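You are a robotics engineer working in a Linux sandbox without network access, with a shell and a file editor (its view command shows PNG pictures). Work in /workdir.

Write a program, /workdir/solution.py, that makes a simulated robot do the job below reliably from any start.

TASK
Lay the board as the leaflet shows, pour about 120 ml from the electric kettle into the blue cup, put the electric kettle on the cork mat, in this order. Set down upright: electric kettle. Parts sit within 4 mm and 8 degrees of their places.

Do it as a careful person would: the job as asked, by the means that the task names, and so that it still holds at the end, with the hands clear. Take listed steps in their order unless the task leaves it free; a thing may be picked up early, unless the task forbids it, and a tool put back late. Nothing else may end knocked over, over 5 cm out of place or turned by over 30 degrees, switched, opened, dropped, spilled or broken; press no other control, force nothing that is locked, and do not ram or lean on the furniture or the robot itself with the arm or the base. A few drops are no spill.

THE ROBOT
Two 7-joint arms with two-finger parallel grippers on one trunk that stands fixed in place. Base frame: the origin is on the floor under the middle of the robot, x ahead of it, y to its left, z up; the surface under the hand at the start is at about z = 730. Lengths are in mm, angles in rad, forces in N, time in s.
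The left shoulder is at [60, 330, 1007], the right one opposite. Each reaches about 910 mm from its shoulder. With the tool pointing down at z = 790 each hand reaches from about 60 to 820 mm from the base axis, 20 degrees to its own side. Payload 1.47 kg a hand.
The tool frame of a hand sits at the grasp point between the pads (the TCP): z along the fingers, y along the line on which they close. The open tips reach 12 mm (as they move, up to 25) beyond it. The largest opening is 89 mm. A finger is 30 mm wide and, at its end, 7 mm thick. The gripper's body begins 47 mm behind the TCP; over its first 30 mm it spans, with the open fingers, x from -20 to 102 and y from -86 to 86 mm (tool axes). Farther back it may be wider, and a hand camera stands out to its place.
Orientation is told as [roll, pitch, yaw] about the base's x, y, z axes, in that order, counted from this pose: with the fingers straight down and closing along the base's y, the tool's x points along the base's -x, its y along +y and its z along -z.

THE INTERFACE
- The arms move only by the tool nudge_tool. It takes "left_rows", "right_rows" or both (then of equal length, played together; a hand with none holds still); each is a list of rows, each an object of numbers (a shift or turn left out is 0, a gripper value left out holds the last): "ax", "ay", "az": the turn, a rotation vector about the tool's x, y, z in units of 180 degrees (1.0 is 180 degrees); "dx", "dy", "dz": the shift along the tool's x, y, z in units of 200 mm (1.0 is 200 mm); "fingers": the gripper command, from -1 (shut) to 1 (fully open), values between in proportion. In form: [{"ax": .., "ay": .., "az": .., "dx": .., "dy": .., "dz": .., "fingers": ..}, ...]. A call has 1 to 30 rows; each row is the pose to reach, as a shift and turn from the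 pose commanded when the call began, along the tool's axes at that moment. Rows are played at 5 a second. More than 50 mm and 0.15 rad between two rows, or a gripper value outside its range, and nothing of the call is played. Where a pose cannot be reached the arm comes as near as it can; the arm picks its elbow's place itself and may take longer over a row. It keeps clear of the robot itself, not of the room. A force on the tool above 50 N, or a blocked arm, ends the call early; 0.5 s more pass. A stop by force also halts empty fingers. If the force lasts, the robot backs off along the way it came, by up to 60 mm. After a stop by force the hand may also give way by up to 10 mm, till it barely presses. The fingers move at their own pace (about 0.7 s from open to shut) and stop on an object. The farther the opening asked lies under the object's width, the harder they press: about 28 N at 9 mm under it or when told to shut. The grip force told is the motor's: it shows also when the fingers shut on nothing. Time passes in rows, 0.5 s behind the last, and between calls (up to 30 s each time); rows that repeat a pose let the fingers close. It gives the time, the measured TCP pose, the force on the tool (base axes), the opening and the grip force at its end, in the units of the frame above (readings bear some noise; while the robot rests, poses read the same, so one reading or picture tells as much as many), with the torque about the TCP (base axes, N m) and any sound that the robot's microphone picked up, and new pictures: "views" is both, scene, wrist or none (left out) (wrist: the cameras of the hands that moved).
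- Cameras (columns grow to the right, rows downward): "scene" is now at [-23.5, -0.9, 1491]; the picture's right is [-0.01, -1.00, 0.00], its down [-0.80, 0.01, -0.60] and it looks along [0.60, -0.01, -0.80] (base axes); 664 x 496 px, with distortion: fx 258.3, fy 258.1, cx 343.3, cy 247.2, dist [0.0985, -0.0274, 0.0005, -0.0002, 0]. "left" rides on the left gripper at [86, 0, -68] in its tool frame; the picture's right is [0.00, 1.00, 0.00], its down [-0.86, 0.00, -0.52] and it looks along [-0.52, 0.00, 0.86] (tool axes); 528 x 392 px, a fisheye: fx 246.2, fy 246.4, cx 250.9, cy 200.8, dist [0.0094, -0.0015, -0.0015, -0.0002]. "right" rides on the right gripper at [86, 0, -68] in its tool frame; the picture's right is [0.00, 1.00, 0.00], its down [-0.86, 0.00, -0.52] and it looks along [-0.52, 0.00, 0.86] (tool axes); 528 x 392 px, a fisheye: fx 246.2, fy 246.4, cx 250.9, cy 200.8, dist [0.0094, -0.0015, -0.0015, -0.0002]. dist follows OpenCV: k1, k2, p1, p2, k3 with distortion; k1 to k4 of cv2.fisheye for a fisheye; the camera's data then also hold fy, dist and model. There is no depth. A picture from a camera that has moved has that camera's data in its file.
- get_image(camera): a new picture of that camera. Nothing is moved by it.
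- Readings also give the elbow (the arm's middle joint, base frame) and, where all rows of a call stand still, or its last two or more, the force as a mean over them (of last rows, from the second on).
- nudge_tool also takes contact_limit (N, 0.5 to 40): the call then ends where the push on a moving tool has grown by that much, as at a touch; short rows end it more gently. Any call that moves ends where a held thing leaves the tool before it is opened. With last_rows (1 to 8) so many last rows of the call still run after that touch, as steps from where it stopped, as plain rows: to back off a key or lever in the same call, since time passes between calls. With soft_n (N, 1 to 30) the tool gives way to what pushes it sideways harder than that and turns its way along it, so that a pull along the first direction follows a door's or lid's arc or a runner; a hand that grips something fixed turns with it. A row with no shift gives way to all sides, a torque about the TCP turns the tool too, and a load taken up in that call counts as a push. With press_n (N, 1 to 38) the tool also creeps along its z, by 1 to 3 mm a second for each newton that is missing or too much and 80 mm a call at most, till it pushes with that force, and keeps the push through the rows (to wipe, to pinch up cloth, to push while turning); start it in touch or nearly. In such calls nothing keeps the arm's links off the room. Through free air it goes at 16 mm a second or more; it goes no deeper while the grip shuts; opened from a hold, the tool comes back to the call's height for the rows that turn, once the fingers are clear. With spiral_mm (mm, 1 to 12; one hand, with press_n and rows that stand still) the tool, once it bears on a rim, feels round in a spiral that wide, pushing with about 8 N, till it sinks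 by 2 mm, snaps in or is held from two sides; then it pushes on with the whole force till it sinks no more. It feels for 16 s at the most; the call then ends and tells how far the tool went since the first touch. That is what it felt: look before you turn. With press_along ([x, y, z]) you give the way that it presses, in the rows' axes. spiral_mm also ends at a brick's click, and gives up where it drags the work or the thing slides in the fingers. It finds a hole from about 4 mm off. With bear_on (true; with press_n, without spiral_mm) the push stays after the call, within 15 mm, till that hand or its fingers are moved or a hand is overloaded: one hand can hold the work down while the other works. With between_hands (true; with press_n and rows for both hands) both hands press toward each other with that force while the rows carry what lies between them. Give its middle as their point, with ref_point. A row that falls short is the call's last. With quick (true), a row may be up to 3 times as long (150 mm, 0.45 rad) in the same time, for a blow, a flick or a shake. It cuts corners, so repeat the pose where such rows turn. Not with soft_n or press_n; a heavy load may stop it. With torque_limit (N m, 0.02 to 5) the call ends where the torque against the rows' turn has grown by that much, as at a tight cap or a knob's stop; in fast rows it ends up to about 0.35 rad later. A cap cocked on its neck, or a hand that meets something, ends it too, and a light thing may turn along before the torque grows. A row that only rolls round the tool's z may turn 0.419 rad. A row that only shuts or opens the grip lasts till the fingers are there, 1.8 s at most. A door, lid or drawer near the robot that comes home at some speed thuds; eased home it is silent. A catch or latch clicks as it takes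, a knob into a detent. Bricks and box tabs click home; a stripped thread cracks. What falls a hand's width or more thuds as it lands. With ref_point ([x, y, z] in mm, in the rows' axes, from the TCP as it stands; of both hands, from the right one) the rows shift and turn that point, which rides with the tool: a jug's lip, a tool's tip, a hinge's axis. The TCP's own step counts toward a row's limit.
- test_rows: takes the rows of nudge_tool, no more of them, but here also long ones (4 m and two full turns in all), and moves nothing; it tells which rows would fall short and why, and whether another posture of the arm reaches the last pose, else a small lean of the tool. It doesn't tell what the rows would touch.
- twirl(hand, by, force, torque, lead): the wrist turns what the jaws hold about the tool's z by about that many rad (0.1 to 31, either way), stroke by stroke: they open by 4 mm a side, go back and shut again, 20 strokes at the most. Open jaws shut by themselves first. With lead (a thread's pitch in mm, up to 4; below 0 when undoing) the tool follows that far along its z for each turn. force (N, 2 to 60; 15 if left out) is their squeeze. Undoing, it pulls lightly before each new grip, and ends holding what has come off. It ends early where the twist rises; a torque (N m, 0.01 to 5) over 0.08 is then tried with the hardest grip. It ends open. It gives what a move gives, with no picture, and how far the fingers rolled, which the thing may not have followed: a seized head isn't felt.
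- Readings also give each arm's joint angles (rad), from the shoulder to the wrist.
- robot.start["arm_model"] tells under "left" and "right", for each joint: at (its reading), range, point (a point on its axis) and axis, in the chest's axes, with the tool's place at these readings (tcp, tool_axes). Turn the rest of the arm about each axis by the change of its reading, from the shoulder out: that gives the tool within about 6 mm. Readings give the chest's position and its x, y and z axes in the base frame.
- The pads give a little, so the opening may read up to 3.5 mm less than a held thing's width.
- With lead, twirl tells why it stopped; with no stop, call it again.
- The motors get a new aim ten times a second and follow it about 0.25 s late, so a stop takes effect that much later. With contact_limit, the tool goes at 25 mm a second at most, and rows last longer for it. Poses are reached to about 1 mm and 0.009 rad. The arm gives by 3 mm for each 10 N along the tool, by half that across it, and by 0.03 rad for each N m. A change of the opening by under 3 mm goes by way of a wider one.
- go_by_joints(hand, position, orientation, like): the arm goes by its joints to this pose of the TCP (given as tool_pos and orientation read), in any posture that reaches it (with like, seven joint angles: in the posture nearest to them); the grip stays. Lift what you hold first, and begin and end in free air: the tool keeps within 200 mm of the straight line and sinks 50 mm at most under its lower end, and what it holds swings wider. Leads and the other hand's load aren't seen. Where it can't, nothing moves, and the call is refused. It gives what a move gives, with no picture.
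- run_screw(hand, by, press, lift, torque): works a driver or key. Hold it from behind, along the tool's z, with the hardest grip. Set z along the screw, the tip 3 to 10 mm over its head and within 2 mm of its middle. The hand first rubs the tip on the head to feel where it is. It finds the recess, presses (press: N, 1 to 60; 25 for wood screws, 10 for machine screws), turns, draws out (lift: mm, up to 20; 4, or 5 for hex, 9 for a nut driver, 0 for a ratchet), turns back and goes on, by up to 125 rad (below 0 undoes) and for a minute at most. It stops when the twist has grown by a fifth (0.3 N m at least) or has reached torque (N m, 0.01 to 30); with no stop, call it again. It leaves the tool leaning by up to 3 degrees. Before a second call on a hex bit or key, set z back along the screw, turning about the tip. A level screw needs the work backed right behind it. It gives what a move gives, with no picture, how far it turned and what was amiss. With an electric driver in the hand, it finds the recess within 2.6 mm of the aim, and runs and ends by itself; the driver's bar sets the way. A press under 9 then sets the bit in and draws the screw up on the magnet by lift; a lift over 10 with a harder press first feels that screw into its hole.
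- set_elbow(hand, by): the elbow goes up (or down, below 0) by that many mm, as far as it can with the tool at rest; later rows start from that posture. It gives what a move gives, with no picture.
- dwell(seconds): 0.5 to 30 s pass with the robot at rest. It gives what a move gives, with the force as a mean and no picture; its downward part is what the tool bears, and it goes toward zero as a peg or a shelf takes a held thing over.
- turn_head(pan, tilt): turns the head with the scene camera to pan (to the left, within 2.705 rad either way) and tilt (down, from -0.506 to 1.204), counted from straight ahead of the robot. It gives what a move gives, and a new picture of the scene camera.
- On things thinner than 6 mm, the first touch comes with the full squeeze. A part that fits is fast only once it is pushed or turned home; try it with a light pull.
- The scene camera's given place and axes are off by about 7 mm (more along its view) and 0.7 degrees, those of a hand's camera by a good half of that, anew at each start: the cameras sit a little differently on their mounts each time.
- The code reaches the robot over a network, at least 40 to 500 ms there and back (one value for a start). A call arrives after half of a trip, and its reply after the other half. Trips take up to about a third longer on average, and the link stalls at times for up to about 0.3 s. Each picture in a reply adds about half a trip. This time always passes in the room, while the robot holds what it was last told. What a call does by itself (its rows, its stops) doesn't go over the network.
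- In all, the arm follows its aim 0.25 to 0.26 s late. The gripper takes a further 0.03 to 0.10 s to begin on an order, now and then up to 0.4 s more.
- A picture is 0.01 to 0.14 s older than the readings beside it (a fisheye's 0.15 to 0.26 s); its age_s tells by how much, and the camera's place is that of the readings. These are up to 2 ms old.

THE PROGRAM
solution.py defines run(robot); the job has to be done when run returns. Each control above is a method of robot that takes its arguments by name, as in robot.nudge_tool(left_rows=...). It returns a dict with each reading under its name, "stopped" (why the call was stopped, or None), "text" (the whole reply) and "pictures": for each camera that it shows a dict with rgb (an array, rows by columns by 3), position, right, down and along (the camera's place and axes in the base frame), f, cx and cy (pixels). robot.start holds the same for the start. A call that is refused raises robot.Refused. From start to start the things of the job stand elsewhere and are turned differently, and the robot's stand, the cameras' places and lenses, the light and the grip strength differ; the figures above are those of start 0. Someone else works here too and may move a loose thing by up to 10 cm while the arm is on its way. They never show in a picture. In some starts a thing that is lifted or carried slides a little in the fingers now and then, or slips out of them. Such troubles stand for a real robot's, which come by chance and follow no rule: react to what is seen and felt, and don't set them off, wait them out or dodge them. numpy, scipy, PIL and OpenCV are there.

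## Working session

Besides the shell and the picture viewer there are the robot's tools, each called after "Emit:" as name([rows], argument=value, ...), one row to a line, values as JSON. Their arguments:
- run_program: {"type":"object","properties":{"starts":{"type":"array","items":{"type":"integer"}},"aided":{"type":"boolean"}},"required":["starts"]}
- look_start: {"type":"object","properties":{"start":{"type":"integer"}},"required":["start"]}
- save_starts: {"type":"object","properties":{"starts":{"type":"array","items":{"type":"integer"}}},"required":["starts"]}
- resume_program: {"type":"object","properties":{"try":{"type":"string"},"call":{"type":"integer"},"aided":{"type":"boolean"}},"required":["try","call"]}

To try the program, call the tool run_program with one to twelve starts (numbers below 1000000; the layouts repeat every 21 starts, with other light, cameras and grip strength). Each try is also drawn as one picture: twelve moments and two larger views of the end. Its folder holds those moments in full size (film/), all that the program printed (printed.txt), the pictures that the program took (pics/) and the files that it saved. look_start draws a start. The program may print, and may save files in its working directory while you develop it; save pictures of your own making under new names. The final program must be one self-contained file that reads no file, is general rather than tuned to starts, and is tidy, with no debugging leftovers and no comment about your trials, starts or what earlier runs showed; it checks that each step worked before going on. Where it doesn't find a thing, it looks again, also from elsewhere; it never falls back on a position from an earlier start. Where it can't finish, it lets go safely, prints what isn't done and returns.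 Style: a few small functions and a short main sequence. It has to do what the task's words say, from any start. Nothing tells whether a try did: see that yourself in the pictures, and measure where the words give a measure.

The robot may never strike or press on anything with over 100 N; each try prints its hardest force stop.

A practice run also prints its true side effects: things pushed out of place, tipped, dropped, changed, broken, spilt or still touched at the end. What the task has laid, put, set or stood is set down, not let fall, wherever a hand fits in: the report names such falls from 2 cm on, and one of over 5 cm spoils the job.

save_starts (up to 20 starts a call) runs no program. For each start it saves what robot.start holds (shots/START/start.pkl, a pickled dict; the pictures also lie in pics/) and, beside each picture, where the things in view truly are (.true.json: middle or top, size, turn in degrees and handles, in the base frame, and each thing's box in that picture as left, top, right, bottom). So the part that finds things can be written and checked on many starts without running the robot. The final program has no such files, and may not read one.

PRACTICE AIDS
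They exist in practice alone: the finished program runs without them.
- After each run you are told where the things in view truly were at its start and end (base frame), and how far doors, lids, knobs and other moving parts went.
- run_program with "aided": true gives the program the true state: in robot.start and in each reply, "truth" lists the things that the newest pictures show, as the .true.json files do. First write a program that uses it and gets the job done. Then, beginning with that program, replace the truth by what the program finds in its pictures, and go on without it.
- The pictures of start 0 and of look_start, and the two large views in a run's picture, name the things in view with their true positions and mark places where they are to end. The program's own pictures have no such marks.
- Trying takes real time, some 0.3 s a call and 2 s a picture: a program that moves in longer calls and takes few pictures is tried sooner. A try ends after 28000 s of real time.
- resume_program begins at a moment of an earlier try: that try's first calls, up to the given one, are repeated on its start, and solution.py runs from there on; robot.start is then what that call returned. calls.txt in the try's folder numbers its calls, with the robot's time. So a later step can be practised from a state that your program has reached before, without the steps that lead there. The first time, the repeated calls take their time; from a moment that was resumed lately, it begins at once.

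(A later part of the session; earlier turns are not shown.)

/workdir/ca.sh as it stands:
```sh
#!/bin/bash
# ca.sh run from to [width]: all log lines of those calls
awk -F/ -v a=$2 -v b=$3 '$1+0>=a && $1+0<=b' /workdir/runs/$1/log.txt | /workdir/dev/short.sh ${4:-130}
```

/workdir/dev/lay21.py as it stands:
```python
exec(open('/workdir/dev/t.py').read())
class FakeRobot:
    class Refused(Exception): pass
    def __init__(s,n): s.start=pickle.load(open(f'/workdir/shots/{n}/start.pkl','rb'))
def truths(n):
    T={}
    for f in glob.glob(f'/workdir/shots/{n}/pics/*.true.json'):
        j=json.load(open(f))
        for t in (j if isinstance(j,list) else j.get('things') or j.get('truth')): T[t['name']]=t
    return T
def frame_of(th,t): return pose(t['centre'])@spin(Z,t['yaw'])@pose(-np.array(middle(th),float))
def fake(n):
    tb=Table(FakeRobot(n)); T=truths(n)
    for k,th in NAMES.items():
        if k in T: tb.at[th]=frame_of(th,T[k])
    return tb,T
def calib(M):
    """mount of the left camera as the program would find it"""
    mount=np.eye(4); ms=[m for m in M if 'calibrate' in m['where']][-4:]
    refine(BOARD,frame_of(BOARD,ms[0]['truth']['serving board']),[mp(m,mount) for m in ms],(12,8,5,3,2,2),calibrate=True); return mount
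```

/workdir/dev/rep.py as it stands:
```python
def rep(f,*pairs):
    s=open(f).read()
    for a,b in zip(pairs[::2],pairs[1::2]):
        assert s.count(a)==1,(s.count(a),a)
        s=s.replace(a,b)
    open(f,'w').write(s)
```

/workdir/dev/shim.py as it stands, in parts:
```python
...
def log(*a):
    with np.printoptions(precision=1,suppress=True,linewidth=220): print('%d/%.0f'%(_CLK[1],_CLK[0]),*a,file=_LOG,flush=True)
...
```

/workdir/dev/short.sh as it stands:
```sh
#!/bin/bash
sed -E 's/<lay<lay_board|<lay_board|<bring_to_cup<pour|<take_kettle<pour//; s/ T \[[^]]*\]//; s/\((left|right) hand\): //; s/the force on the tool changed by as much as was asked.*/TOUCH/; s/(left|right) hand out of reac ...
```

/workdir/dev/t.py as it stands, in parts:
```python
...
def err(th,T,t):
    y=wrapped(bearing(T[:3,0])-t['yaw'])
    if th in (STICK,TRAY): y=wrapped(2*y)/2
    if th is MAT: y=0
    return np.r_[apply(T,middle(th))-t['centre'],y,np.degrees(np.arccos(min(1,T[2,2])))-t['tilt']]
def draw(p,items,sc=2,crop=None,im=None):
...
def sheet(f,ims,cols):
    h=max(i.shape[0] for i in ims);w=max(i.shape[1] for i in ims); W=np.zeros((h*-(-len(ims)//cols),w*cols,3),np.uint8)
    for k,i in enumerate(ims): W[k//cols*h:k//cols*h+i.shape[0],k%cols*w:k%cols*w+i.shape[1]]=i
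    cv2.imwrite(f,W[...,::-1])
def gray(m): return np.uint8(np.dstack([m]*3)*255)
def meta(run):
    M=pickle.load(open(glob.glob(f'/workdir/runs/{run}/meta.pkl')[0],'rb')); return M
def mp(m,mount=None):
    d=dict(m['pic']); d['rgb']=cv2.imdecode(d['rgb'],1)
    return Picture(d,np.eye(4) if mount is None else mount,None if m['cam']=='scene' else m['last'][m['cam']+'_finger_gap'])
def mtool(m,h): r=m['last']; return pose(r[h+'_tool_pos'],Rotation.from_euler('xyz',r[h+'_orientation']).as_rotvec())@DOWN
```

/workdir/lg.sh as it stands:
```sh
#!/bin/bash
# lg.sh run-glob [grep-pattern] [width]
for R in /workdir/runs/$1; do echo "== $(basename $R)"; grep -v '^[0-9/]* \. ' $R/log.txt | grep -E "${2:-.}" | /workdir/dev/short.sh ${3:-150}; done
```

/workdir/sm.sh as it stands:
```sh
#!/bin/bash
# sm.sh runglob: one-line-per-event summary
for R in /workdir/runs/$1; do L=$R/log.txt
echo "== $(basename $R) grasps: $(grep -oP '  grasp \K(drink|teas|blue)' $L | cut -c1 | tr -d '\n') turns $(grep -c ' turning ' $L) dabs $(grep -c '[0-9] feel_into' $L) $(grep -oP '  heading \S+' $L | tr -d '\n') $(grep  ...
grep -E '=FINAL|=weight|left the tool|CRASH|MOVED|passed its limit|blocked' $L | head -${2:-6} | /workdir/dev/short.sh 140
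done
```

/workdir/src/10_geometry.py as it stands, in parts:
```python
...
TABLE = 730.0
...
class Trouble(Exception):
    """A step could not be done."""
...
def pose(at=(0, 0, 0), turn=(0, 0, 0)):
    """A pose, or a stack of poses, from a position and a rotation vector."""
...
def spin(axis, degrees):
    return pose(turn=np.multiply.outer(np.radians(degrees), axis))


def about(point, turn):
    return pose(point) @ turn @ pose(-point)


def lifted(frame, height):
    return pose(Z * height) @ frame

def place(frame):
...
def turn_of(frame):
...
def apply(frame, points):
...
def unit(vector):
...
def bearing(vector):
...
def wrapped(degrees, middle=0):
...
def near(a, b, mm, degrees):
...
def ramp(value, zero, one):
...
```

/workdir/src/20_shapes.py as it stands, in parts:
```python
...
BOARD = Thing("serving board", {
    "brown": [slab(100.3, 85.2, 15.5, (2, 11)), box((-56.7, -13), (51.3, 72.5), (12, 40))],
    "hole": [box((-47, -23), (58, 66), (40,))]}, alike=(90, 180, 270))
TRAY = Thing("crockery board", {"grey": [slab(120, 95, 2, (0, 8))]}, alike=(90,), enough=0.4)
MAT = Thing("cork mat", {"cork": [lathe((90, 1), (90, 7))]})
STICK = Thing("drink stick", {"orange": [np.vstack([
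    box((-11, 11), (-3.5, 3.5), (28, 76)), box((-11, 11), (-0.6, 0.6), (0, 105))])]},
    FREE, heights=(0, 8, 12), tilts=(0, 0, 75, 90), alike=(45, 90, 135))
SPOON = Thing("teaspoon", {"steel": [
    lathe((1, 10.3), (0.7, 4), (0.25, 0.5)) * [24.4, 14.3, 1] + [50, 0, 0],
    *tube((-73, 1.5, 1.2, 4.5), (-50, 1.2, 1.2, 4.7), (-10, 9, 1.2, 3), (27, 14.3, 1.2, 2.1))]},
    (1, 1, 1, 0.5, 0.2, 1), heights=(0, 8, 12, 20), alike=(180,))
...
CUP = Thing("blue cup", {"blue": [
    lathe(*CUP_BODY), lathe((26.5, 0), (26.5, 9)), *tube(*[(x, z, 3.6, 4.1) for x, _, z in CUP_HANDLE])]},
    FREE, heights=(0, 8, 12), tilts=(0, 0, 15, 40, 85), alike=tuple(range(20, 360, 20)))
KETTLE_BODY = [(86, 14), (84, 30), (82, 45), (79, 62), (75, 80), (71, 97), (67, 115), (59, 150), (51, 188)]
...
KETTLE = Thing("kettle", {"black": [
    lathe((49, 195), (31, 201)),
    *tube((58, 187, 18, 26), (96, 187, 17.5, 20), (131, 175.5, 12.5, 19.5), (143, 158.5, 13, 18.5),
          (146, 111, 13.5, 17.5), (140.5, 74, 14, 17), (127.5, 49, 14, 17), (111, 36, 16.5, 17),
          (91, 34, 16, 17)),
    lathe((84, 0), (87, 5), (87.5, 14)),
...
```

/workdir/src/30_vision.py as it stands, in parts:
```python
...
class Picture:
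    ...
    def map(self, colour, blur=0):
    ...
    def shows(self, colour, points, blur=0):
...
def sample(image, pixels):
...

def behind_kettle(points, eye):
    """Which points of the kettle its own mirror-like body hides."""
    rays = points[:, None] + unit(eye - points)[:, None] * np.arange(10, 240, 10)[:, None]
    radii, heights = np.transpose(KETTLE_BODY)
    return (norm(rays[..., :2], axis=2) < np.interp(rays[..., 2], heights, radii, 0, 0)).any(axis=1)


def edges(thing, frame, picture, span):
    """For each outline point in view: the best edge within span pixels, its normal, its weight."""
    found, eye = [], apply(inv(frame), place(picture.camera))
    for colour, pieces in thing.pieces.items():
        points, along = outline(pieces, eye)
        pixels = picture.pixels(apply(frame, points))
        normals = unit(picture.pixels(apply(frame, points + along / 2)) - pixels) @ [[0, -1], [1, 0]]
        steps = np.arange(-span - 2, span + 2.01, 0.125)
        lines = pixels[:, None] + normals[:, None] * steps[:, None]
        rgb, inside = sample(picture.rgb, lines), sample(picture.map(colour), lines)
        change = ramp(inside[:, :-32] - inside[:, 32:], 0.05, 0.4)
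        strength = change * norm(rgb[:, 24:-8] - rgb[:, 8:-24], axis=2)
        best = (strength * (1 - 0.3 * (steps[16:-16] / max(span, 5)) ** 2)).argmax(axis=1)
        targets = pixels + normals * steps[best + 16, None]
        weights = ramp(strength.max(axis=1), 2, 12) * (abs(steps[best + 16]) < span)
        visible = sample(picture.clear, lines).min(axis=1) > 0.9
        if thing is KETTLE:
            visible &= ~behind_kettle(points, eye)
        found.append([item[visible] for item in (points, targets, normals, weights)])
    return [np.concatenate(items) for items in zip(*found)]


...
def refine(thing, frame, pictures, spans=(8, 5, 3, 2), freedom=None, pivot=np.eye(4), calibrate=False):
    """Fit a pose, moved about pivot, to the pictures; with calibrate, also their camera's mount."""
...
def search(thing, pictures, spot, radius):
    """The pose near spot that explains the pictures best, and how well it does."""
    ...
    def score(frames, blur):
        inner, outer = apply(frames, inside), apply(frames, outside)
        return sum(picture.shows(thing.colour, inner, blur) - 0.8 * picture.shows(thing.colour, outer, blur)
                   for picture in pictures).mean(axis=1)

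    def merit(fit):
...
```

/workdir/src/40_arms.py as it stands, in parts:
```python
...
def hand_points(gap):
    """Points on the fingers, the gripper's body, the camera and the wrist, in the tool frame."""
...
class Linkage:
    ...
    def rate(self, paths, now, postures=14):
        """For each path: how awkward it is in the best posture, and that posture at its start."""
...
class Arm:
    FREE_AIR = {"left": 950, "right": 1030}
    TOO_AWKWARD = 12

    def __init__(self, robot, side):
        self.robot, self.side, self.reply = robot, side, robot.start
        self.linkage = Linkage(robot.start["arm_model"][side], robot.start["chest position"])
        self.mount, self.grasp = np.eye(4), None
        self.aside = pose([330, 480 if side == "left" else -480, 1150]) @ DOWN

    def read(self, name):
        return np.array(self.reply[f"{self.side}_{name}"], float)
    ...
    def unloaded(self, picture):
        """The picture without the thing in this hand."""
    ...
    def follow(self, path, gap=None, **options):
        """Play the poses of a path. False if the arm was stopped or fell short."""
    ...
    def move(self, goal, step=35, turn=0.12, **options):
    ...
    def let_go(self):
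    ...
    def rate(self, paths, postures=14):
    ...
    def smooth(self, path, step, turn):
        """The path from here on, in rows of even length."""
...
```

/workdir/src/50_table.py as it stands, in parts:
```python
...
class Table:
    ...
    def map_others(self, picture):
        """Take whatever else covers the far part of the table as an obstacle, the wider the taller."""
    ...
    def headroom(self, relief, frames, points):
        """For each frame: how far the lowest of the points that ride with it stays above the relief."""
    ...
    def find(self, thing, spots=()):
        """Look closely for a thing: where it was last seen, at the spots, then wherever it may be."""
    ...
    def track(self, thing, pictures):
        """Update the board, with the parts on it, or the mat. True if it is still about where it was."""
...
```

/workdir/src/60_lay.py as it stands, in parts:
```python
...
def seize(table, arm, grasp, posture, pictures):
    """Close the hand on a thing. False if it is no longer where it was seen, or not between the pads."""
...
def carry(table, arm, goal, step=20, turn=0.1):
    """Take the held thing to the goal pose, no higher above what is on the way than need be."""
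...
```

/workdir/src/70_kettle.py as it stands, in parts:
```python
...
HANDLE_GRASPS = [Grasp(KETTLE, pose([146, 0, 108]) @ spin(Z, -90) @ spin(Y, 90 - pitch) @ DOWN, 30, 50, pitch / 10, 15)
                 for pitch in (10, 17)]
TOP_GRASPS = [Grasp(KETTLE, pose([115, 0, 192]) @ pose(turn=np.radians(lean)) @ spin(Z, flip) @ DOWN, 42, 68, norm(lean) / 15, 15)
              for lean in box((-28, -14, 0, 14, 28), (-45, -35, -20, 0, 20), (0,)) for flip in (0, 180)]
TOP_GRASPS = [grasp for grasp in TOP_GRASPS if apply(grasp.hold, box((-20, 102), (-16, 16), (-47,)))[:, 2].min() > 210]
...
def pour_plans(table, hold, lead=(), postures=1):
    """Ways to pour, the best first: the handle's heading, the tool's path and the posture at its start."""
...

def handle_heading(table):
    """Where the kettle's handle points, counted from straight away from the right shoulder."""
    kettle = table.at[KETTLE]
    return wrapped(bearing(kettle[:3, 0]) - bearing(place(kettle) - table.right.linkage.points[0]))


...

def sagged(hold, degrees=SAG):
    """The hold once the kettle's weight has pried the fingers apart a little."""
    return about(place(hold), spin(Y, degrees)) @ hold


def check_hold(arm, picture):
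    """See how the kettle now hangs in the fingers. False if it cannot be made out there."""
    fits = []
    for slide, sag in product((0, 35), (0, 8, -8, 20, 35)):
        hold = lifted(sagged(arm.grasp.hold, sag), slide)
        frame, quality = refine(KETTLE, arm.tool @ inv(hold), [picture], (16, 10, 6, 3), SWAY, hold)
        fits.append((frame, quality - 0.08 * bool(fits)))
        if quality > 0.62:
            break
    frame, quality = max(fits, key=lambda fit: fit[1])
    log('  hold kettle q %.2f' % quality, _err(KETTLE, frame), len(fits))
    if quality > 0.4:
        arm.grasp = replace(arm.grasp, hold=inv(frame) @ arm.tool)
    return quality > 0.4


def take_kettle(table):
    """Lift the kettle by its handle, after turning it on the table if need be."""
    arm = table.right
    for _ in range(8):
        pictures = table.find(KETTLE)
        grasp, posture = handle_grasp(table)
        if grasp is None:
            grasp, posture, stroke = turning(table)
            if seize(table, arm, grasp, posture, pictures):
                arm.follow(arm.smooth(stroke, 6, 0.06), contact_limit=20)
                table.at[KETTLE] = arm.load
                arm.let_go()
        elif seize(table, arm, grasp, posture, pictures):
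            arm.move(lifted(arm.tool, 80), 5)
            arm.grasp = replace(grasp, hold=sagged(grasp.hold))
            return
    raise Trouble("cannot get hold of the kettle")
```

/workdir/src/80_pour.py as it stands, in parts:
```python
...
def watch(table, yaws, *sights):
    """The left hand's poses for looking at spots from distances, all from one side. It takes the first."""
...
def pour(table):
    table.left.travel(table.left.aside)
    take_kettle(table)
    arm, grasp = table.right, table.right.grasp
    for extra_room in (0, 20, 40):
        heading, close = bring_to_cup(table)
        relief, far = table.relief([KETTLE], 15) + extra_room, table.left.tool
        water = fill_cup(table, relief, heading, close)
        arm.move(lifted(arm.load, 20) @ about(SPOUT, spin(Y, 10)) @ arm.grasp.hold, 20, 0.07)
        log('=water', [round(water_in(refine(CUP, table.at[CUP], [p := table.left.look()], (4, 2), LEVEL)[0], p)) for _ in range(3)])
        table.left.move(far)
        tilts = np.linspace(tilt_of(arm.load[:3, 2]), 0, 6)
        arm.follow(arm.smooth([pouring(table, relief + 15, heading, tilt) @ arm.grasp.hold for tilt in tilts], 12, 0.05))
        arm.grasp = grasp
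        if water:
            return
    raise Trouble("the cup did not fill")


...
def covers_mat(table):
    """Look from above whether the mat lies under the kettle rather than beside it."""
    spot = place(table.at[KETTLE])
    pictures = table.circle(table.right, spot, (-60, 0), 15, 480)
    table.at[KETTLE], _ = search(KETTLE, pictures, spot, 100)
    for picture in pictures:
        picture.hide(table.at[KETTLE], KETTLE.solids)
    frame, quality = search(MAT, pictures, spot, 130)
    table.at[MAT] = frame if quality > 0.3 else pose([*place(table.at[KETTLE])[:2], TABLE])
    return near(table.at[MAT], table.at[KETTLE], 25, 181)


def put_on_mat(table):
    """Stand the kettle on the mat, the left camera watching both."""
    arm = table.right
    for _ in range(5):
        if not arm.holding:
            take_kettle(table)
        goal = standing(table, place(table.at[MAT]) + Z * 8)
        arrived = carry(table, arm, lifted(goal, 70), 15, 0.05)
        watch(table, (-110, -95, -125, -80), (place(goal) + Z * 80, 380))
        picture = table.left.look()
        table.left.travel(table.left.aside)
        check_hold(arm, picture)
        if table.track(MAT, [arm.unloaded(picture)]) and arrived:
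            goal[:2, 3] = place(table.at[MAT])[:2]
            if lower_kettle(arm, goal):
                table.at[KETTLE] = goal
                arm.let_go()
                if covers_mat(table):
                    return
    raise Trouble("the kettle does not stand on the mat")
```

```bash
cd /workdir; ./sm.sh '020_*' 4; ./lg.sh 020_start25 kettle 100; ./lg.sh '020_*' 'covers_mat' 80 | grep -v ' ! '| head -44
```

```text
== 020_start23 grasps: dtb turns 1 dabs 2   heading -10 =water [125, 122, 122] 
301/586 =FINAL [-0.1 -0.7 0.5 0. 0.] [1.4 1.1 0.3 1. 0.] [-0.1 -1.5 0. 1. 0.] kettle [1.6 0.3 7.5] 0
== 020_start25 grasps:  turns 0 dabs 0   Stopped, as cannot find the kettle. Not done: lay the board, pour the water, put the kettle on the mat, check the result.
8/24 =FINAL [59.3 -297. 4.5 -83. 0.] [-100.6 -161.3 -7.7 -83. 0.] [-93.7 -312. 4. 36. 0.] kettle [249.6 -139.5 -0.5] 0
== 020_start27 grasps: dtb turns 2 dabs 12   heading -20 =water [123, 124, 117] 
350/650 =FINAL [1.2 0.6 0.5 0. 0.] [0.2 0.1 0.3 0. -5.] [0.2 -0.7 0. 1. 0.] kettle [-0.7 -2.1 7.5] 0
== 020_start28 grasps: dtb turns 0 dabs 3   heading -50 =water [125, 124, 124] 
273/480 =FINAL [-1. 0.5 0.5 0. 0.] [0.9 2.4 0.3 -0. 0.] [-0.2 -0.7 0. 0. 0.] kettle [0.6 2.3 7.5] 0
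== 020_start29 grasps: dtb turns 2 dabs 1   heading -40 =water [125, 124, 124] 
332/574 =FINAL [0. -0.5 0.5 -1. 0.] [-0.2 1.3 0.3 -1. 0.] [0.9 0.9 0. 0. 0.] kettle [-2.7 -5.1 7.5] 0
== 020_start30 grasps: dtb turns 9 dabs 1   heading -20 =water [125, 126, 123] Stopped, as cannot get hold of the kettle. Not done: put the kettle on the mat, check the result.
480/977 =FINAL [-0.8 -0.4 0.5 0. 0.] [1.1 -0.5 0.3 0. -5.] [0.1 -0. 0. 0. 0.] kettle [-12.3 -49.1 7.5] 0
== 020_start31 grasps: dtb turns 0 dabs 1   heading -50 =water [129, 122, 122] 
279/521 =FINAL [0.4 -0.9 0.5 -1. 0.] [-0.8 1. 0.3 -0. 0.] [1.7 1.6 0. 0. 0.] kettle [1.6 -0.7 7.5] 0
== 020_start36 grasps: dttbb turns 0 dabs 2   heading 10 =water [132, 131, 131] 
88/151 ! nu l [415.5 2.3 807.] F [-0.1 -0.1 -0.4] g 0.2 21.4 set_in_place row 3 the held thing left the tool; the commanded pose is now the
338/566 =FINAL [0.2 0.9 0.5 -1. 0.] [-0.1 -0.5 0.3 0. 0.] [-0.4 2.3 0. -1. 0.] kettle [0.6 0.3 7.5] 0
== 020_start38 grasps: dtb turns 1 dabs 1   heading -10 =water [124, 123, 124] 
292/530 =FINAL [-0.3 0.2 0.5 0. 0.] [-1.4 -0. 0.3 1. -5.] [0.2 1.3 0. 0. 0.] kettle [4.2 -0.2 7.5] 0
== 020_start39 grasps: dtb turns 1 dabs 2   heading -40 =water [127, 128, 123] 
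308/593 =FINAL [-0.8 0. 0.5 0. 0.] [2.1 1.8 0.3 -0. 0.] [-1.6 1.1 0. 4. 0.] kettle [-9.4 -10. 7.5] 0
== 020_start40 grasps: dtbb turns 1 dabs 1   heading -20 =water [124, 126, 124] 
343/569 =FINAL [0.1 -1.6 0.5 0. 0.] [-2.4 -1.6 0.3 -1. 0.] [2. -0.7 0. -3. 0.] kettle [-2.3 -2.6 7.5] 0
== 020_start41 grasps: dtb turns 1 dabs 1   heading -50 =water [124, 126, 121] 
305/652 =FINAL [0.3 1. 0.5 0. 0.] [1.3 0.3 0.3 0. 0.] [0.7 0.5 0. -1. 0.] kettle [0.6 2.3 7.5] 0
== 020_start25
3/5 search kettle pic 0 q 0.44 [-423.3 924.8 0.5 -123.1 0.] survey
4/12 search kettle pic 1 q 0.43 [-432.9 446.8 0.5 37.2 0.] survey
5/16 search kettle pic 2 q 0.38 [-431.4 921.6 8.5 -122.8 0.] survey
6/19 search kettle pic 3 q 0.41 [-453.6 485.1 8.5 15.1 0.] survey
8/24 =FINAL [59.3 -297. 4.5 -83. 0.] [-100.6 -161.3 -7.7 -83. 0.] [-93.7 -312. 4. 36. 0.] kettle [24
== 020_start23
287/548 search kettle pic 90 q 0.74 [-0.4 -2.3 0.5 0. 0.] covers_mat<put_on_mat
287/548 search cork mat pic 90 q 0.05 [105.1 29.8 0. 0. 0.] covers_mat<put_on_ma
== 020_start25
== 020_start27
336/611 search kettle pic 96 q 0.48 [4.3 -9.2 0.5 -0.1 0.] covers_mat<put_on_mat
336/611 search cork mat pic 96 q 0.36 [1.6 -1.6 0. 0. 0.] covers_mat<put_on_mat
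== 020_start28
259/440 search kettle pic 83 q 0.75 [-1.4 -2.3 -7.5 -1. 0.] covers_mat<put_on_ma
259/440 search cork mat pic 83 q 0.15 [134.8 179.6 0. 0. 0.] covers_mat<put_on_m
== 020_start29
318/538 search kettle pic 99 q 0.81 [2. -0.2 0.5 0.3 0.] covers_mat<put_on_mat
318/538 search cork mat pic 99 q 0.15 [-33.6 226.4 0. 0. 0.] covers_mat<put_on_m
== 020_start30
293/559 search kettle pic 96 q 0.68 [0.7 -5.7 0.5 1.1 0.] covers_mat<put_on_mat
293/559 search cork mat pic 96 q 0.94 [-0.5 2.6 0. 0. 0.] covers_mat<put_on_mat
== 020_start31
265/481 search kettle pic 85 q 0.75 [-2. -2.7 -7.5 0.6 0.] covers_mat<put_on_mat
265/481 search cork mat pic 85 q 0.27 [60.4 226. 0. -0. 0.] covers_mat<put_on_ma
== 020_start36
324/537 search kettle pic 100 q 0.74 [1. -2. -7.5 -0.7 0.] covers_mat<put_on_mat
324/537 search cork mat pic 100 q 0.08 [-3.1 5.8 0. -0. 0.] covers_mat<put_on_ma
== 020_start38
278/496 search kettle pic 89 q 0.76 [1.5 -0.8 -7.5 -0.5 0.] covers_mat<put_on_ma
278/496 search cork mat pic 89 q 0.00 [1.8 0.6 0. 0. 0.] covers_mat<put_on_mat
== 020_start39
294/555 search kettle pic 89 q 0.86 [-0.4 0.5 0.5 0.8 0.] covers_mat<put_on_mat
294/555 search cork mat pic 89 q 0.55 [0.6 0.9 0. 0. 0.] covers_mat<put_on_mat
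== 020_start40
328/533 search kettle pic 102 q 0.80 [-3.1 0.7 0.5 0.5 0.] covers_mat<put_on_mat
328/533 search cork mat pic 102 q 0.23 [-13.3 235.3 0. 0. 0.] covers_mat<put_on_
== 020_start41
291/616 search kettle pic 92 q 0.71 [0.3 2.9 -7.5 0.1 0.] covers_mat<put_on_mat
291/616 search cork mat pic 92 q 0.04 [120. -10.8 0. 0. 0.] covers_mat<put_on_ma
```

```bash
cd /workdir && cat > /tmp/a.py <<'E'
exec(open('/workdir/dev/lay21.py').read())
ims=[];ms=[]
for run in ('020_start25','018_start14','020_start30','020_start27'):
    M=meta(run); p=mp(M[0]); T=frame_of(KETTLE,M[0]['truth']['electric kettle'])
    f,q=refine(KETTLE,T,[p]); print(q,err(KETTLE,f,M[0]['truth']['electric kettle']))
    ims.append(draw(p,[(KETTLE,f)],3,380)); ms.append(draw(p,[(KETTLE,f)],3,380,gray(p.map('black'))))
sheet('/tmp/a.png',ims+ms,4)
E
python3 /tmp/a.py; ./ca.sh 020_start30 272 292 150 | grep -v 'nu l\|go l' | head -30; ./lg.sh 020_start30 'turning|handle costs' 150 | tail -18
```

```text
0.803611136031477 [-20.81  28.57   0.    -1.42   0.  ]
0.9205170835465029 [-21.51  14.71   0.     0.66   0.  ]
0.8915126794869058 [  6.48 -10.72   0.     1.31   0.  ]
0.8981000387092468 [11.78  0.81  0.    1.55  0.  ]
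272/506 refine blue cup pic 91 q 0.91 [-0.1 -0.7 0. -0.5 0.] pour
273/506 refine blue cup pic 92 q 0.89 [-0.1 -0.7 0. -0.7 0.] pour
274/506 refine blue cup pic 93 q 0.89 [-0.1 -0.7 0. -0.8 0.] pour
274/506 =water [125, 126, 123]
276/516 . nu r [604.4 -47.4 1043.5] F [-0.2 -0.2 -9.1] g 27.2 27.8 pour
278/524 . nu r [464.2 -392.5 916.7] F [0.1 0.3 -9.6] g 27.2 28.1 carry<put_on_mat
278/524 watch [0.2 0.1 0.3 0.1] 0
281/534 hold kettle q 0.35 [13.1 4.1 -17.6 -5.6 -2.9] 10
281/534 refine cork mat pic 94 q 0.93 [1. 1.4 0. 0. 0.] track<put_on_mat
282/538 . nu r [474.3 -385.2 876.1] F [-0.1 0.3 -8.9] g 27.2 28.4 lower_kettle<put_on_mat
283/541 ! nu r [475.3 -385.4 859.9] F [1. 0.2 -6.5] g 27.2 28.6 lower_kettle<put_on_mat row 11 TOUCH
284/542 . nu r [475.3 -385.4 859.7] F [-0.8 -0.8 -4.3] g 27.2 28.1 lower_kettle<put_on_mat
285/544 . nu r [475. -386.2 858.8] F [0.5 -1.8 -0.8] g 26.8 27.8 lower_kettle<put_on_mat
286/546 . nu r [474.9 -385.9 857.7] F [-0.6 -1.1 -0.7] g 49.9 0.1 grip<let_go<put_on_mat
287/549 . nu r [426.6 -438. 877.8] F [0.6 -0.3 0.9] g 49.9 0.1 let_go<put_on_mat
288/551 . nu r [426.4 -438.4 1030.4] F [0. 1.2 -0.3] g 49.9 0.1 travel<circle<covers_mat<put_on_mat
289/553 . go r [349.1 -243.5 1128.] F [-0.7 -0.3 0.3] g 49.9 0.1 travel<circle<covers_mat<put_on_mat
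290/555 . nu r [349. -243.5 1127.8] F [-0.3 -0.5 -0.1] g 88.7 0.1 grip<circle<covers_mat<put_on_mat
292/559 . nu r [327.3 -281.8 1127.2] F [-0.2 0.2 -0.1] g 88.7 0.1 circle<covers_mat<put_on_mat
147/303 turning -116.55674344870118 -116.55674344870118 1.675933265748059 [0.3 0. -0.9] 0.9396926207859083 0.0
171/368 handle costs [9.3 2.6]
301/583 handle costs [2.4 3.8]
301/583 turning -44.64191543772728 -44.64191543772728 1.3270117112282276 [-0. -0.2 -1.] 0.9999999999999999 0.0
322/628 handle costs [32.4 33.8]
322/628 turning 336.41414644843024 235.48990251390114 16.478590380002387 [-0. 0.2 -1.] 0.9999999999999999 0.0
345/695 handle costs [4.3 6.7]
345/695 turning 107.82953914611483 75.48067740228038 9.729988799306337 [0.7 0. -0.7] 0.7071067811865476 0.0
367/742 handle costs [60.7 89.5]
367/742 turning 25.32197183124515 25.32197183124515 3.0016394889645532 [0.3 -0.5 -0.8] 0.9408857344271668 0.0
398/810 handle costs [99. 114.]
398/810 turning 10.493716691636706 10.493716691636706 2.0295272038382697 [0. -0.2 -1.] -0.9999999999999999 0.0
420/853 handle costs [178.4 149.7]
420/853 turning 2.9405666475010577 2.9405666475010577 1.4855665961323987 [0. -0.2 -1.] -0.9999999999999999 0.0
441/893 handle costs [49.4 53.]
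441/893 turning 3.466291396848078 3.466291396848078 1.7063018385102713 [0. -0.2 -1.] -0.9999999999999999 0.0
463/943 handle costs [190.2 179.9]
463/943 turning 2.3632204162573203 2.3632204162573203 1.3366809535052515 [-0. -0.2 -1.] 0.9999999999999999 0.0
```

View /tmp/a.png

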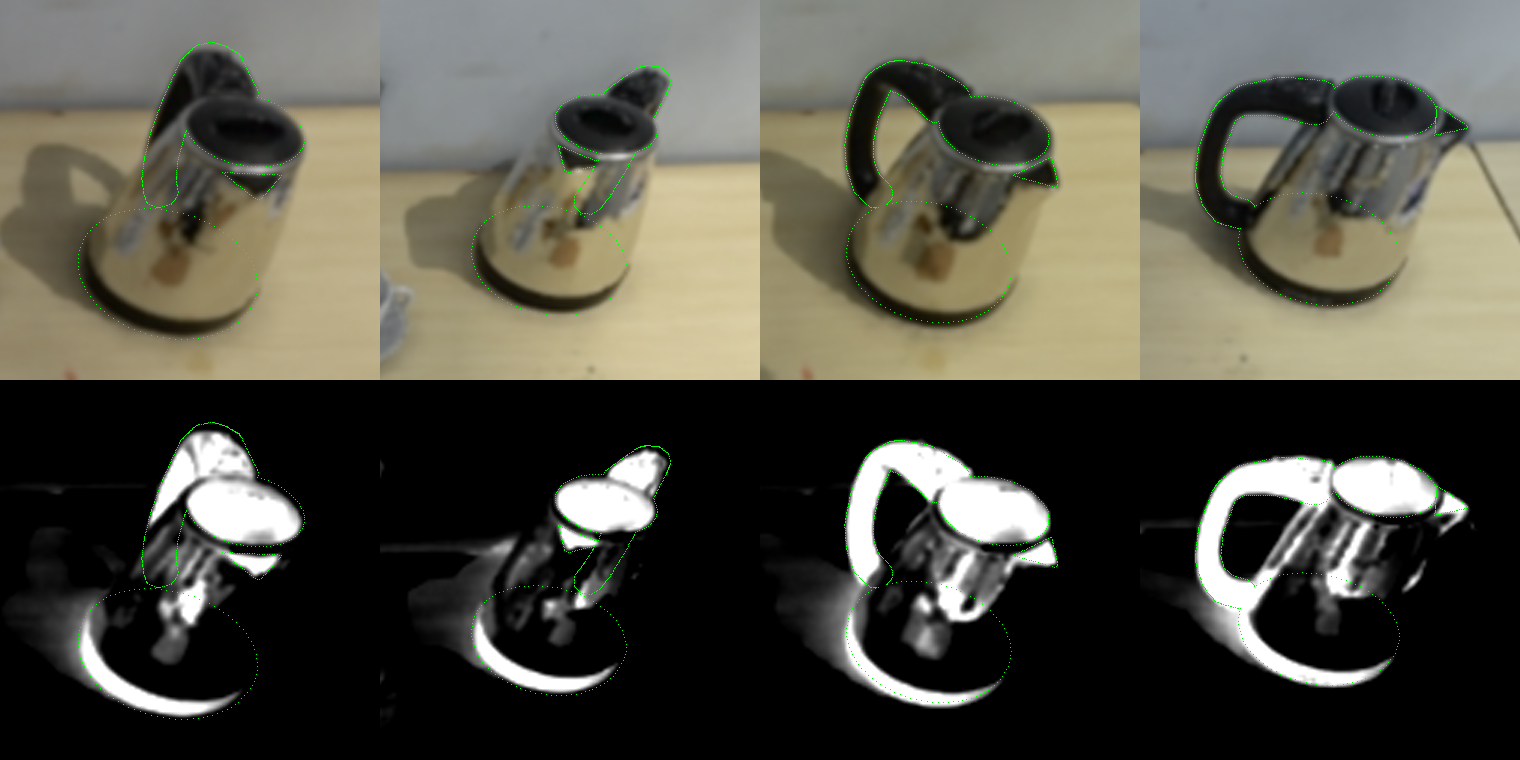

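```bash
cd /workdir && cat > /tmp/a.py <<'E'
exec(open('/workdir/dev/lay21.py').read())
def ktrue(m):
    T=m['truth']; P=np.array([T[n]['centre'] for n in ('electric kettle','kettle lid','kettle switch')],float)
    Q=np.array([[36.5,0,101.5],[1.5,0,194],[93,0,199]]); r=Rotation.align_vectors(P-P.mean(0),Q-Q.mean(0))[0]
    return pose(P.mean(0)-r.apply(Q.mean(0)),r.as_rotvec())
ims=[]
np.set_printoptions(precision=0)
for R in sorted(glob.glob('runs/0[12][09]_*')):
    run=R[5:]
    if run<'019': continue
    M=meta(run); ii=[i for i,m in enumerate(M) if m['cam']=='left' and 'put_on_mat' in m['where']]
    if not ii: continue
    m=M[ii[0]]; K=ktrue(m); tool=mtool(m,'right'); h=inv(K)@tool
    line=[l for l in open(R+'/log.txt') if 'hold kettle' in l][-1].split('kettle')[1].strip()
    m0=[m for m in M if 'fill_cup' in m['where']][0]; h0=inv(ktrue(m0))@mtool(m0,'right')
    print(run,place(h0),np.degrees(turn_of(h0@inv(HANDLE_GRASPS[0].hold))),'after',place(h),np.degrees(turn_of(h@inv(HANDLE_GRASPS[0].hold))),'gap',m['last']['right_finger_gap'],line)
    if run in('020_start30','020_start39','020_start31'): ims.append(draw(mp(m,calib(M)),[(KETTLE,K)],2,520))
sheet('/tmp/a.png',ims,3)
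E
python3 /tmp/a.py | sed -E 's/\[ +/[/g; s/ +/ /g'; sed -n '2,5p' /tmp/a.py >> dev/lay21.py
```

```text
019_start0 [145. -3. 109.] [-7. 5. -1.] after [145. -4. 111.] [-6. 5. -2.] gap 29.2 q 0.73 [-2.1 0.4 0.7 0.5 -0.7] 1
019_start12 [145. -1. 111.] [-7. 10. 1.] after [145. -2. 114.] [-5. 7. 2.] gap 30.6 q 0.74 [0.6 0.4 0.1 1.1 0.5] 1
019_start16 [145. 2. 111.] [-6. 12. 2.] after [144. 3. 120.] [3. 10. 8.] gap 32.1 q 0.78 [1.8 1. 0.4 -0.3 -1.1] 1
019_start19 [145. -3. 109.] [-7. 5. -1.] after [145. -3. 111.] [-6. 4. -2.] gap 28.3 q 0.63 [0.2 -0.9 1.8 0.6 -0.4] 3
019_start3 [144. -7. 107.] [-7. 17. 1.] after [146. -7. 113.] [-4. 12. 4.] gap 33.7 q 0.69 [-3.3 -2.8 4. -0.2 -0.3] 1
019_start5 [145. -3. 114.] [-6. 11. -2.] after [146. -3. 120.] [-6. 5. -2.] gap 30.2 q 0.73 [0.8 1.7 0.9 0.5 -0.4] 1
020_start23 [146. -5. 109.] [-7. 7. 0.] after [146. -6. 111.] [-7. 6. -1.] gap 29.1 q 0.68 [-0.6 0.5 1.1 0.7 0.1] 1
020_start27 [146. -3. 119.] [-4. 13. 3.] after [146. -4. 124.] [-0. 7. 7.] gap 31.3 q 0.68 [1.6 -0.7 0.3 -0.2 -0. ] 1
020_start28 [146. -5. 109.] [-6. 7. -2.] after [145. -5. 110.] [-6. 4. -3.] gap 28.6 q 0.54 [0.9 -1.6 0.7 1.3 0.4] 3
020_start29 [145. -0. 112.] [-5. 16. 1.] after [144. -0. 118.] [-1. 13. 7.] gap 34.9 q 0.75 [0.7 0.2 0.9 0.6 -0.5] 1
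020_start30 [145. -1. 138.] [-0. 5. 2.] after [145. -2. 141.] [1. -5. 4.] gap 27.2 q 0.35 [13.1 4.1 -17.6 -5.6 -2.9] 10
020_start31 [145. -6. 107.] [-7. 16. 1.] after [146. -6. 113.] [-6. 9. 1.] gap 32.0 q 0.76 [-0. -0.8 1. 1.2 -0.5] 1
020_start36 [146. -11. 110.] [-7. 13. 0.] after [146. -10. 113.] [-7. 4. 1.] gap 29.0 q 0.56 [1.5 -0. 1.1 1. 0.3] 3
020_start38 [146. -2. 109.] [-7. 7. 1.] after [145. -2. 110.] [-7. 4. 2.] gap 28.6 q 0.56 [-0.9 -0.6 1.7 1.3 0.5] 3
020_start39 [146. -2. 112.] [1. 19. 1.] after [145. -2. 121.] [8. 18. 7.] gap 37.7 q 0.63 [0.4 -1.1 0.3 0. -0.3] 2
020_start40 [146. -2. 114.] [-2. 12. 6.] after [146. -1. 117.] [1. 4. 8.] gap 29.2 q 0.63 [1.7 1.4 2. 1.2 -0.3] 1
020_start41 [145. -1. 109.] [-5. 6. -0.] after [145. -2. 110.] [-6. 6. 1.] gap 29.2 q 0.73 [1.1 0.9 0.5 0.8 1. ] 1
```

View /tmp/a.png

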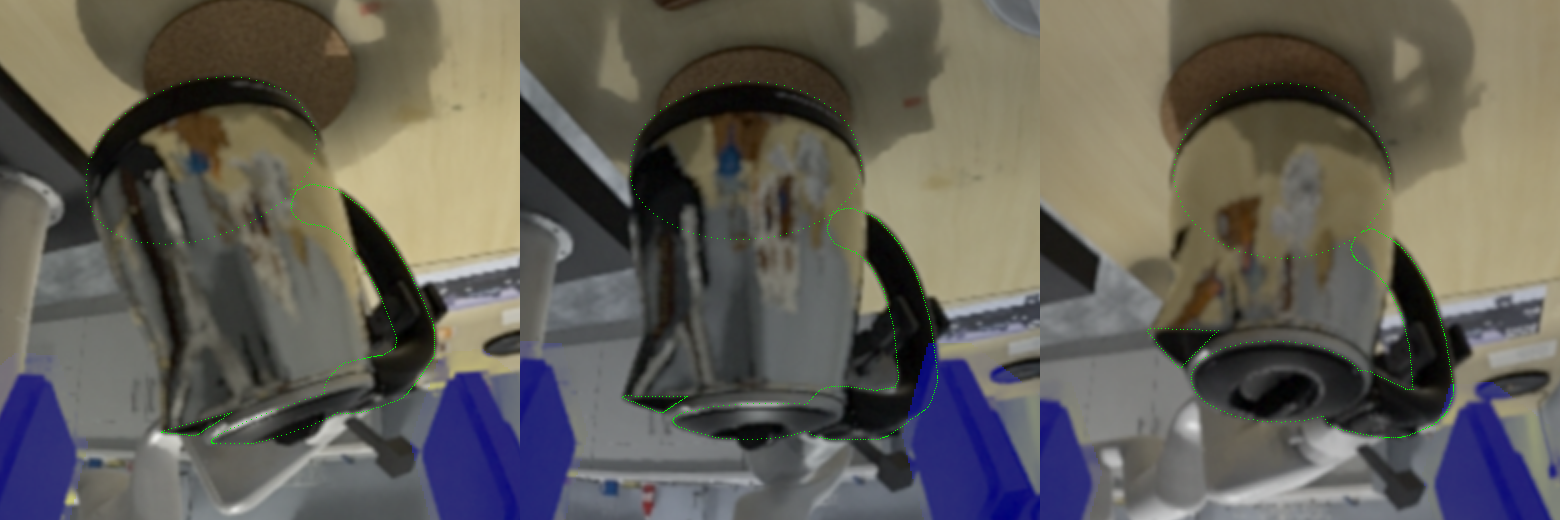

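```bash
cd /workdir && cat > /tmp/e.py <<'E'
exec(open('/workdir/dev/rep.py').read())
rep('src/30_vision.py','''def behind_kettle(points, eye):
    """Which points of the kettle its own mirror-like body hides."""
    rays = points[:, None] + unit(eye - points)[:, None] * np.arange(10, 240, 10)[:, None]
    radii, heights = np.transpose(KETTLE_BODY)
    return (norm(rays[..., :2], axis=2) < np.interp(rays[..., 2], heights, radii, 0, 0)).any(axis=1)
''','''def in_sight(thing, points, eyes, step=10):
    """Which points of a thing are seen from the eyes: the kettle's mirror-like body hides some."""
    seen, (radii, heights) = np.ones(eyes.shape[:-1] + (len(points),), bool), np.transpose(KETTLE_BODY)
    if thing is KETTLE:
        rays = unit(eyes[..., None, :] - points)
        for distance in range(step, 240, step):
            x, y, z = np.moveaxis(points + distance * rays, -1, 0)
            seen &= x ** 2 + y ** 2 >= np.interp(z, heights, radii, 0, 0) ** 2
    return seen
''','''        visible = sample(picture.clear, lines).min(axis=1) > 0.9
        if thing is KETTLE:
            visible &= ~behind_kettle(points, eye)
''','''        visible = (sample(picture.clear, lines).min(axis=1) > 0.9) & in_sight(thing, points, eye)
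''','''        inner, outer = apply(frames, inside), apply(frames, outside)
        return sum(picture.shows(thing.colour, inner, blur) - 0.8 * picture.shows(thing.colour, outer, blur)
                   for picture in pictures).mean(axis=1)
''','''        inner, outer, total = apply(frames, inside), apply(frames, outside), 0
        for picture in pictures:
            seen = in_sight(thing, inside, apply(inv(frames), place(picture.camera)), 40)
            contrast = picture.shows(thing.colour, inner, blur) - 0.8 * picture.shows(thing.colour, outer, blur)
            total += np.average(contrast, axis=1, weights=seen + 1e-6)
        return total
''')
s=open('src/70_kettle.py').read()
a=s.index('def handle_heading'); b=s.index('def sagged')
s=s[:a]+'''def handle_costs(table, kettles):
    """For poses of the kettle: how awkward each handle grasp is, and the tool's way in and up."""
    tools = [kettle @ grasp.hold for kettle, grasp in product(kettles, HANDLE_GRASPS)]
    leads = np.array([[tool @ pose(-Z * 100), tool, lifted(tool, 120)] for tool in tools])
    room = table.headroom(table.relief([KETTLE], 15), leads, hand_points(60)).min(axis=1)
    costs = table.right.rate(leads)[0] + 100 * (room < 0)
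    return costs.reshape(len(kettles), -1) + [grasp.dislike for grasp in HANDLE_GRASPS], leads


def stroke(table, degrees):
    """The poses of the kettle while it is turned where it stands."""
    return table.at[KETTLE] @ about(-X * 30, spin(Z, np.linspace(0, degrees, 19)))


def turn_needed(table):
    """By how many degrees to turn the kettle so that the right hand gets at its handle from the robot's side."""
    kettle, relief = table.at[KETTLE], table.relief([KETTLE], 10)
    heading = bearing(kettle[:3, 0]) - bearing(place(kettle) - table.right.linkage.points[0])
    turns = np.array([turn for turn in range(-350, 351, 10) if -133 < wrapped(heading + turn) < -25])
    strokes = np.array([stroke(table, turn) for turn in turns])
    crowding = ramp(table.headroom(relief, strokes, KETTLE.points), -9, -13).mean(axis=1)
    effort = 9 * (turns != 0) + abs(turns - 30) / 40 + abs(wrapped(heading + turns) + 88) / 10
    costs = handle_costs(table, strokes[:, -1])[0].min(axis=1)
    best = np.argmin(costs + effort + 60 * crowding)
    log('  needed', turns[best], round(wrapped(heading)), round(wrapped(heading + turns[best])), costs[[best]], crowding[[best]])
    return turns[best]


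def turning(table, needed):
    """A grasp on top of the handle, its posture and the tool's path for as much of a turn as it can make."""
    options = list(product(TOP_GRASPS, needed * np.array([1, 0.7, 0.45, 0.25])))
    paths = np.array([stroke(table, degrees) @ grasp.hold for grasp, degrees in options])
    costs, postures = table.right.rate(np.hstack([paths[:, :1] @ pose(-Z * 60), paths[:, ::6]]), 8)
    costs += [grasp.dislike + abs(needed - degrees) / 10 for grasp, degrees in options]
    costs[table.headroom(table.relief([KETTLE], 10), paths[:, ::2], hand_points(70)).min(axis=1) < 0] += 100
    best = np.argmin(costs)
    log('  turning', needed, options[best][1], costs[[best]], options[best][0].hold[:3, 2])
    return options[best][0], postures[best], paths[best]


'''+s[b:s.index('def take_kettle')]+'''def take_kettle(table):
    """Lift the kettle by its handle, after turning it where it stands if need be."""
    arm = table.right
    for _ in range(8):
        pictures = table.find(KETTLE)
        needed = turn_needed(table)
        if needed:
            grasp, posture, path = turning(table, needed)
            if seize(table, arm, grasp, posture, pictures):
                arm.follow(arm.smooth(path, 6, 0.06), contact_limit=20)
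                table.at[KETTLE] = arm.load
                arm.let_go()
            continue
        costs, leads = handle_costs(table, [table.at[KETTLE]])
        grasp, lead = HANDLE_GRASPS[costs.argmin()], leads[costs.argmin()]
        if seize(table, arm, grasp, pour_plans(table, grasp.hold, lead, 14)[0][2], pictures):
            arm.move(lifted(arm.tool, 80), 5)
            arm.grasp = replace(grasp, hold=sagged(grasp.hold))
            return
    raise Trouble("cannot get hold of the kettle")


'''
open('src/70_kettle.py','w').write(s)
rep('src/40_arms.py','    TOO_AWKWARD = 12\n','')
rep('src/80_pour.py','''    arm, grasp = table.right, table.right.grasp
''','''    arm = table.right
''','''        arm.grasp = grasp
''','''        arm.grasp = replace(arm.grasp, hold=sagged(arm.grasp.hold, 5))
''','''    table.at[MAT] = frame if quality > 0.3 else pose([*place(table.at[KETTLE])[:2], TABLE])
    return near(table.at[MAT], table.at[KETTLE], 25, 181)''','''    if quality > 0.5 and near(frame, table.at[MAT], 150, 181):
        table.at[MAT] = frame
    return near(table.at[MAT], table.at[KETTLE], 35, 181)''','''    for _ in range(5):
        if not arm.holding:''','''    for attempt in range(7):
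        if not arm.holding:''','''        arrived = carry(table, arm, lifted(goal, 70), 15, 0.05)
        watch(table, (-110, -95, -125, -80), (place(goal) + Z * 80, 380))''','''        carry(table, arm, lifted(goal, 70), 15, 0.05)
        watch(table, np.roll((-110, -95, -125, -80), attempt), (place(goal) + Z * 120, 400))''','''        check_hold(arm, picture)
        if table.track(MAT, [arm.unloaded(picture)]) and arrived:
''','''        seen = check_hold(arm, picture) or attempt > 3
        if table.track(MAT, [arm.unloaded(picture)]) and seen and near(arm.load, lifted(goal, 70), 50, 10):
''')
E
python3 /tmp/e.py; cat > /tmp/a.py <<'E'
exec(open('/workdir/dev/lay21.py').read())
log=lambda *a:print(*a[1:],end=' | ')
np.set_printoptions(precision=1)
for R in sorted(glob.glob('runs/0[12]*')):
    run=R[5:]
    if run<'018': continue
    M=meta(run); n=int(run.split('start')[1])%21; tb,T=fake(n); p=mp(M[0]); t0=time.time()
    rs=[search(KETTLE,[p],np.array([520,-50]),620) for _ in range(2)]
    print(run,*['q%.2f e%d'%(q,norm(err(KETTLE,f,T['electric kettle'])[:2])) for f,q in rs],'%.1fs'%((time.time()-t0)/2),end=' ')
    for th in (BOARD,TRAY,CUP,MAT): tb.at[th]=search(th,[p],np.array([520,-50]),620)[0]
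    K=tb.at[KETTLE]; tb.at[KETTLE]=rs[0][0]
    tb.at.pop(STICK,0);tb.at.pop(SPOON,0)
    tb.map_others(p)
    for d in ([0,0,0],[-100,0,0],[0,-100,0]): tb.at[KETTLE]=pose(d)@K; turn_needed(tb)
    print()
E
python3 /tmp/a.py
```

```text
018_start11 q0.86 e29 q0.86 e29 2.8s 0 -73 -73 [6.1] [0.] | 0 -70 -70 [6.2] [0.] | 0 -64 -64 [5.2] [0.] | 
018_start12 q0.93 e13 q0.93 e14 2.3s 200 76 -84 [2.2] [0.] | -150 77 -73 [1.9] [0.] | 190 85 -85 [2.4] [0.] | 
018_start13 q0.96 e11 q0.96 e11 2.3s 0 -107 -107 [6.8] [0.] | 30 -108 -78 [2.] [0.] | 0 -99 -99 [6.8] [0.] | 
018_start14 q0.32 e980 q0.92 e26 2.1s -40 -33 -73 [2.1] [1.] | 0 -31 -31 [3.9] [1.] | -50 -25 -75 [1.9] [1.] | 
018_start16 q0.95 e7 q0.95 e7 2.3s 200 73 -87 [2.6] [0.] | 210 72 -78 [1.8] [0.] | 200 81 -79 [2.1] [0.] | 
018_start19 q0.91 e12 q0.91 e2 2.3s 170 118 -72 [3.7] [0.] | 180 120 -60 [2.1] [0.] | 160 127 -73 [4.6] [0.] | 
019_start0 q0.92 e19 q0.93 e12 2.3s -90 8 -82 [2.3] [0.] | -70 11 -59 [1.8] [0.] | -90 16 -74 [2.6] [0.] | 
019_start12 q0.92 e14 q0.92 e14 2.3s 200 76 -84 [2.] [0.] | 210 77 -73 [1.9] [0.] | 190 85 -85 [2.5] [0.] | 
019_start16 q0.95 e7 q0.95 e7 2.0s 200 73 -87 [2.5] [0.] | 210 72 -78 [1.8] [0.] | 200 81 -79 [2.2] [0.] | 
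019_start19 q0.91 e12 q0.91 e2 2.4s 160 118 -82 [2.4] [0.] | 160 120 -80 [2.6] [0.] | 160 127 -73 [4.4] [0.] | 
019_start3 q0.94 e11 q0.94 e11 2.3s 170 109 -81 [2.7] [0.] | 170 110 -80 [2.1] [0.] | 160 117 -83 [2.6] [0.] | 
019_start5 q0.97 e9 q0.97 e10 3.0s 0 -99 -99 [6.4] [0.] | 0 -98 -98 [5.6] [0.] | 0 -91 -91 [5.4] [0.] | 
020_start23 q0.97 e10 q0.97 e10 2.2s 0 -40 -40 [3.6] [0.] | 0 -38 -38 [2.] [0.] | 0 -31 -31 [7.9] [0.] | 
020_start25 q0.44 e1017 q0.80 e35 2.1s -90 8 -82 [3.2] [1.] | 290 11 -59 [2.6] [0.4] | -120 17 -103 [9.4] [0.5] | 
020_start27 q0.91 e5 q0.91 e5 2.4s 200 78 -82 [1.8] [0.] | -140 80 -60 [1.8] [0.] | 190 86 -84 [2.1] [0.] | 
020_start28 q0.96 e11 q0.96 e11 2.7s 0 -87 -87 [7.] [0.] | 0 -87 -87 [12.5] [0.] | 0 -76 -76 [3.3] [0.] | 
020_start29 q0.95 e6 q0.94 e6 2.7s 200 73 -87 [2.9] [0.] | 200 74 -86 [3.2] [0.] | 200 82 -78 [1.8] [0.] | 
020_start30 q0.94 e6 q0.93 e6 2.1s -90 35 -55 [1.9] [0.] | -100 36 -64 [2.5] [0.] | -120 45 -75 [2.1] [0.] | 
020_start31 q0.91 e27 q0.80 e37 2.1s 0 -81 -81 [7.5] [0.] | 0 -80 -80 [6.2] [0.] | 0 -72 -72 [2.] [0.] | 
020_start36 q0.95 e19 q0.95 e19 2.4s 0 -82 -82 [2.5] [0.] | 0 -81 -81 [5.6] [0.] | 0 -74 -74 [1.9] [0.] | 
020_start38 q0.95 e7 q0.95 e7 2.3s -100 24 -76 [2.2] [0.] | -80 26 -54 [1.9] [0.] | -100 31 -69 [2.8] [0.] | 
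020_start39 q0.96 e9 q0.96 e9 2.7s -120 42 -78 [1.8] [0.] | -120 42 -78 [1.9] [0.] | -120 50 -70 [3.3] [0.] | 
020_start40 q0.86 e2 q0.83 e8 2.8s 170 118 -72 [3.9] [0.] | 150 120 -90 [3.1] [0.] | 150 127 -83 [2.1] [0.] | 
020_start41 q0.95 e19 q0.95 e19 2.9s -140 67 -73 [2.2] [0.] | -140 66 -74 [1.8] [0.] | 200 76 -84 [2.1] [0.] | 
```

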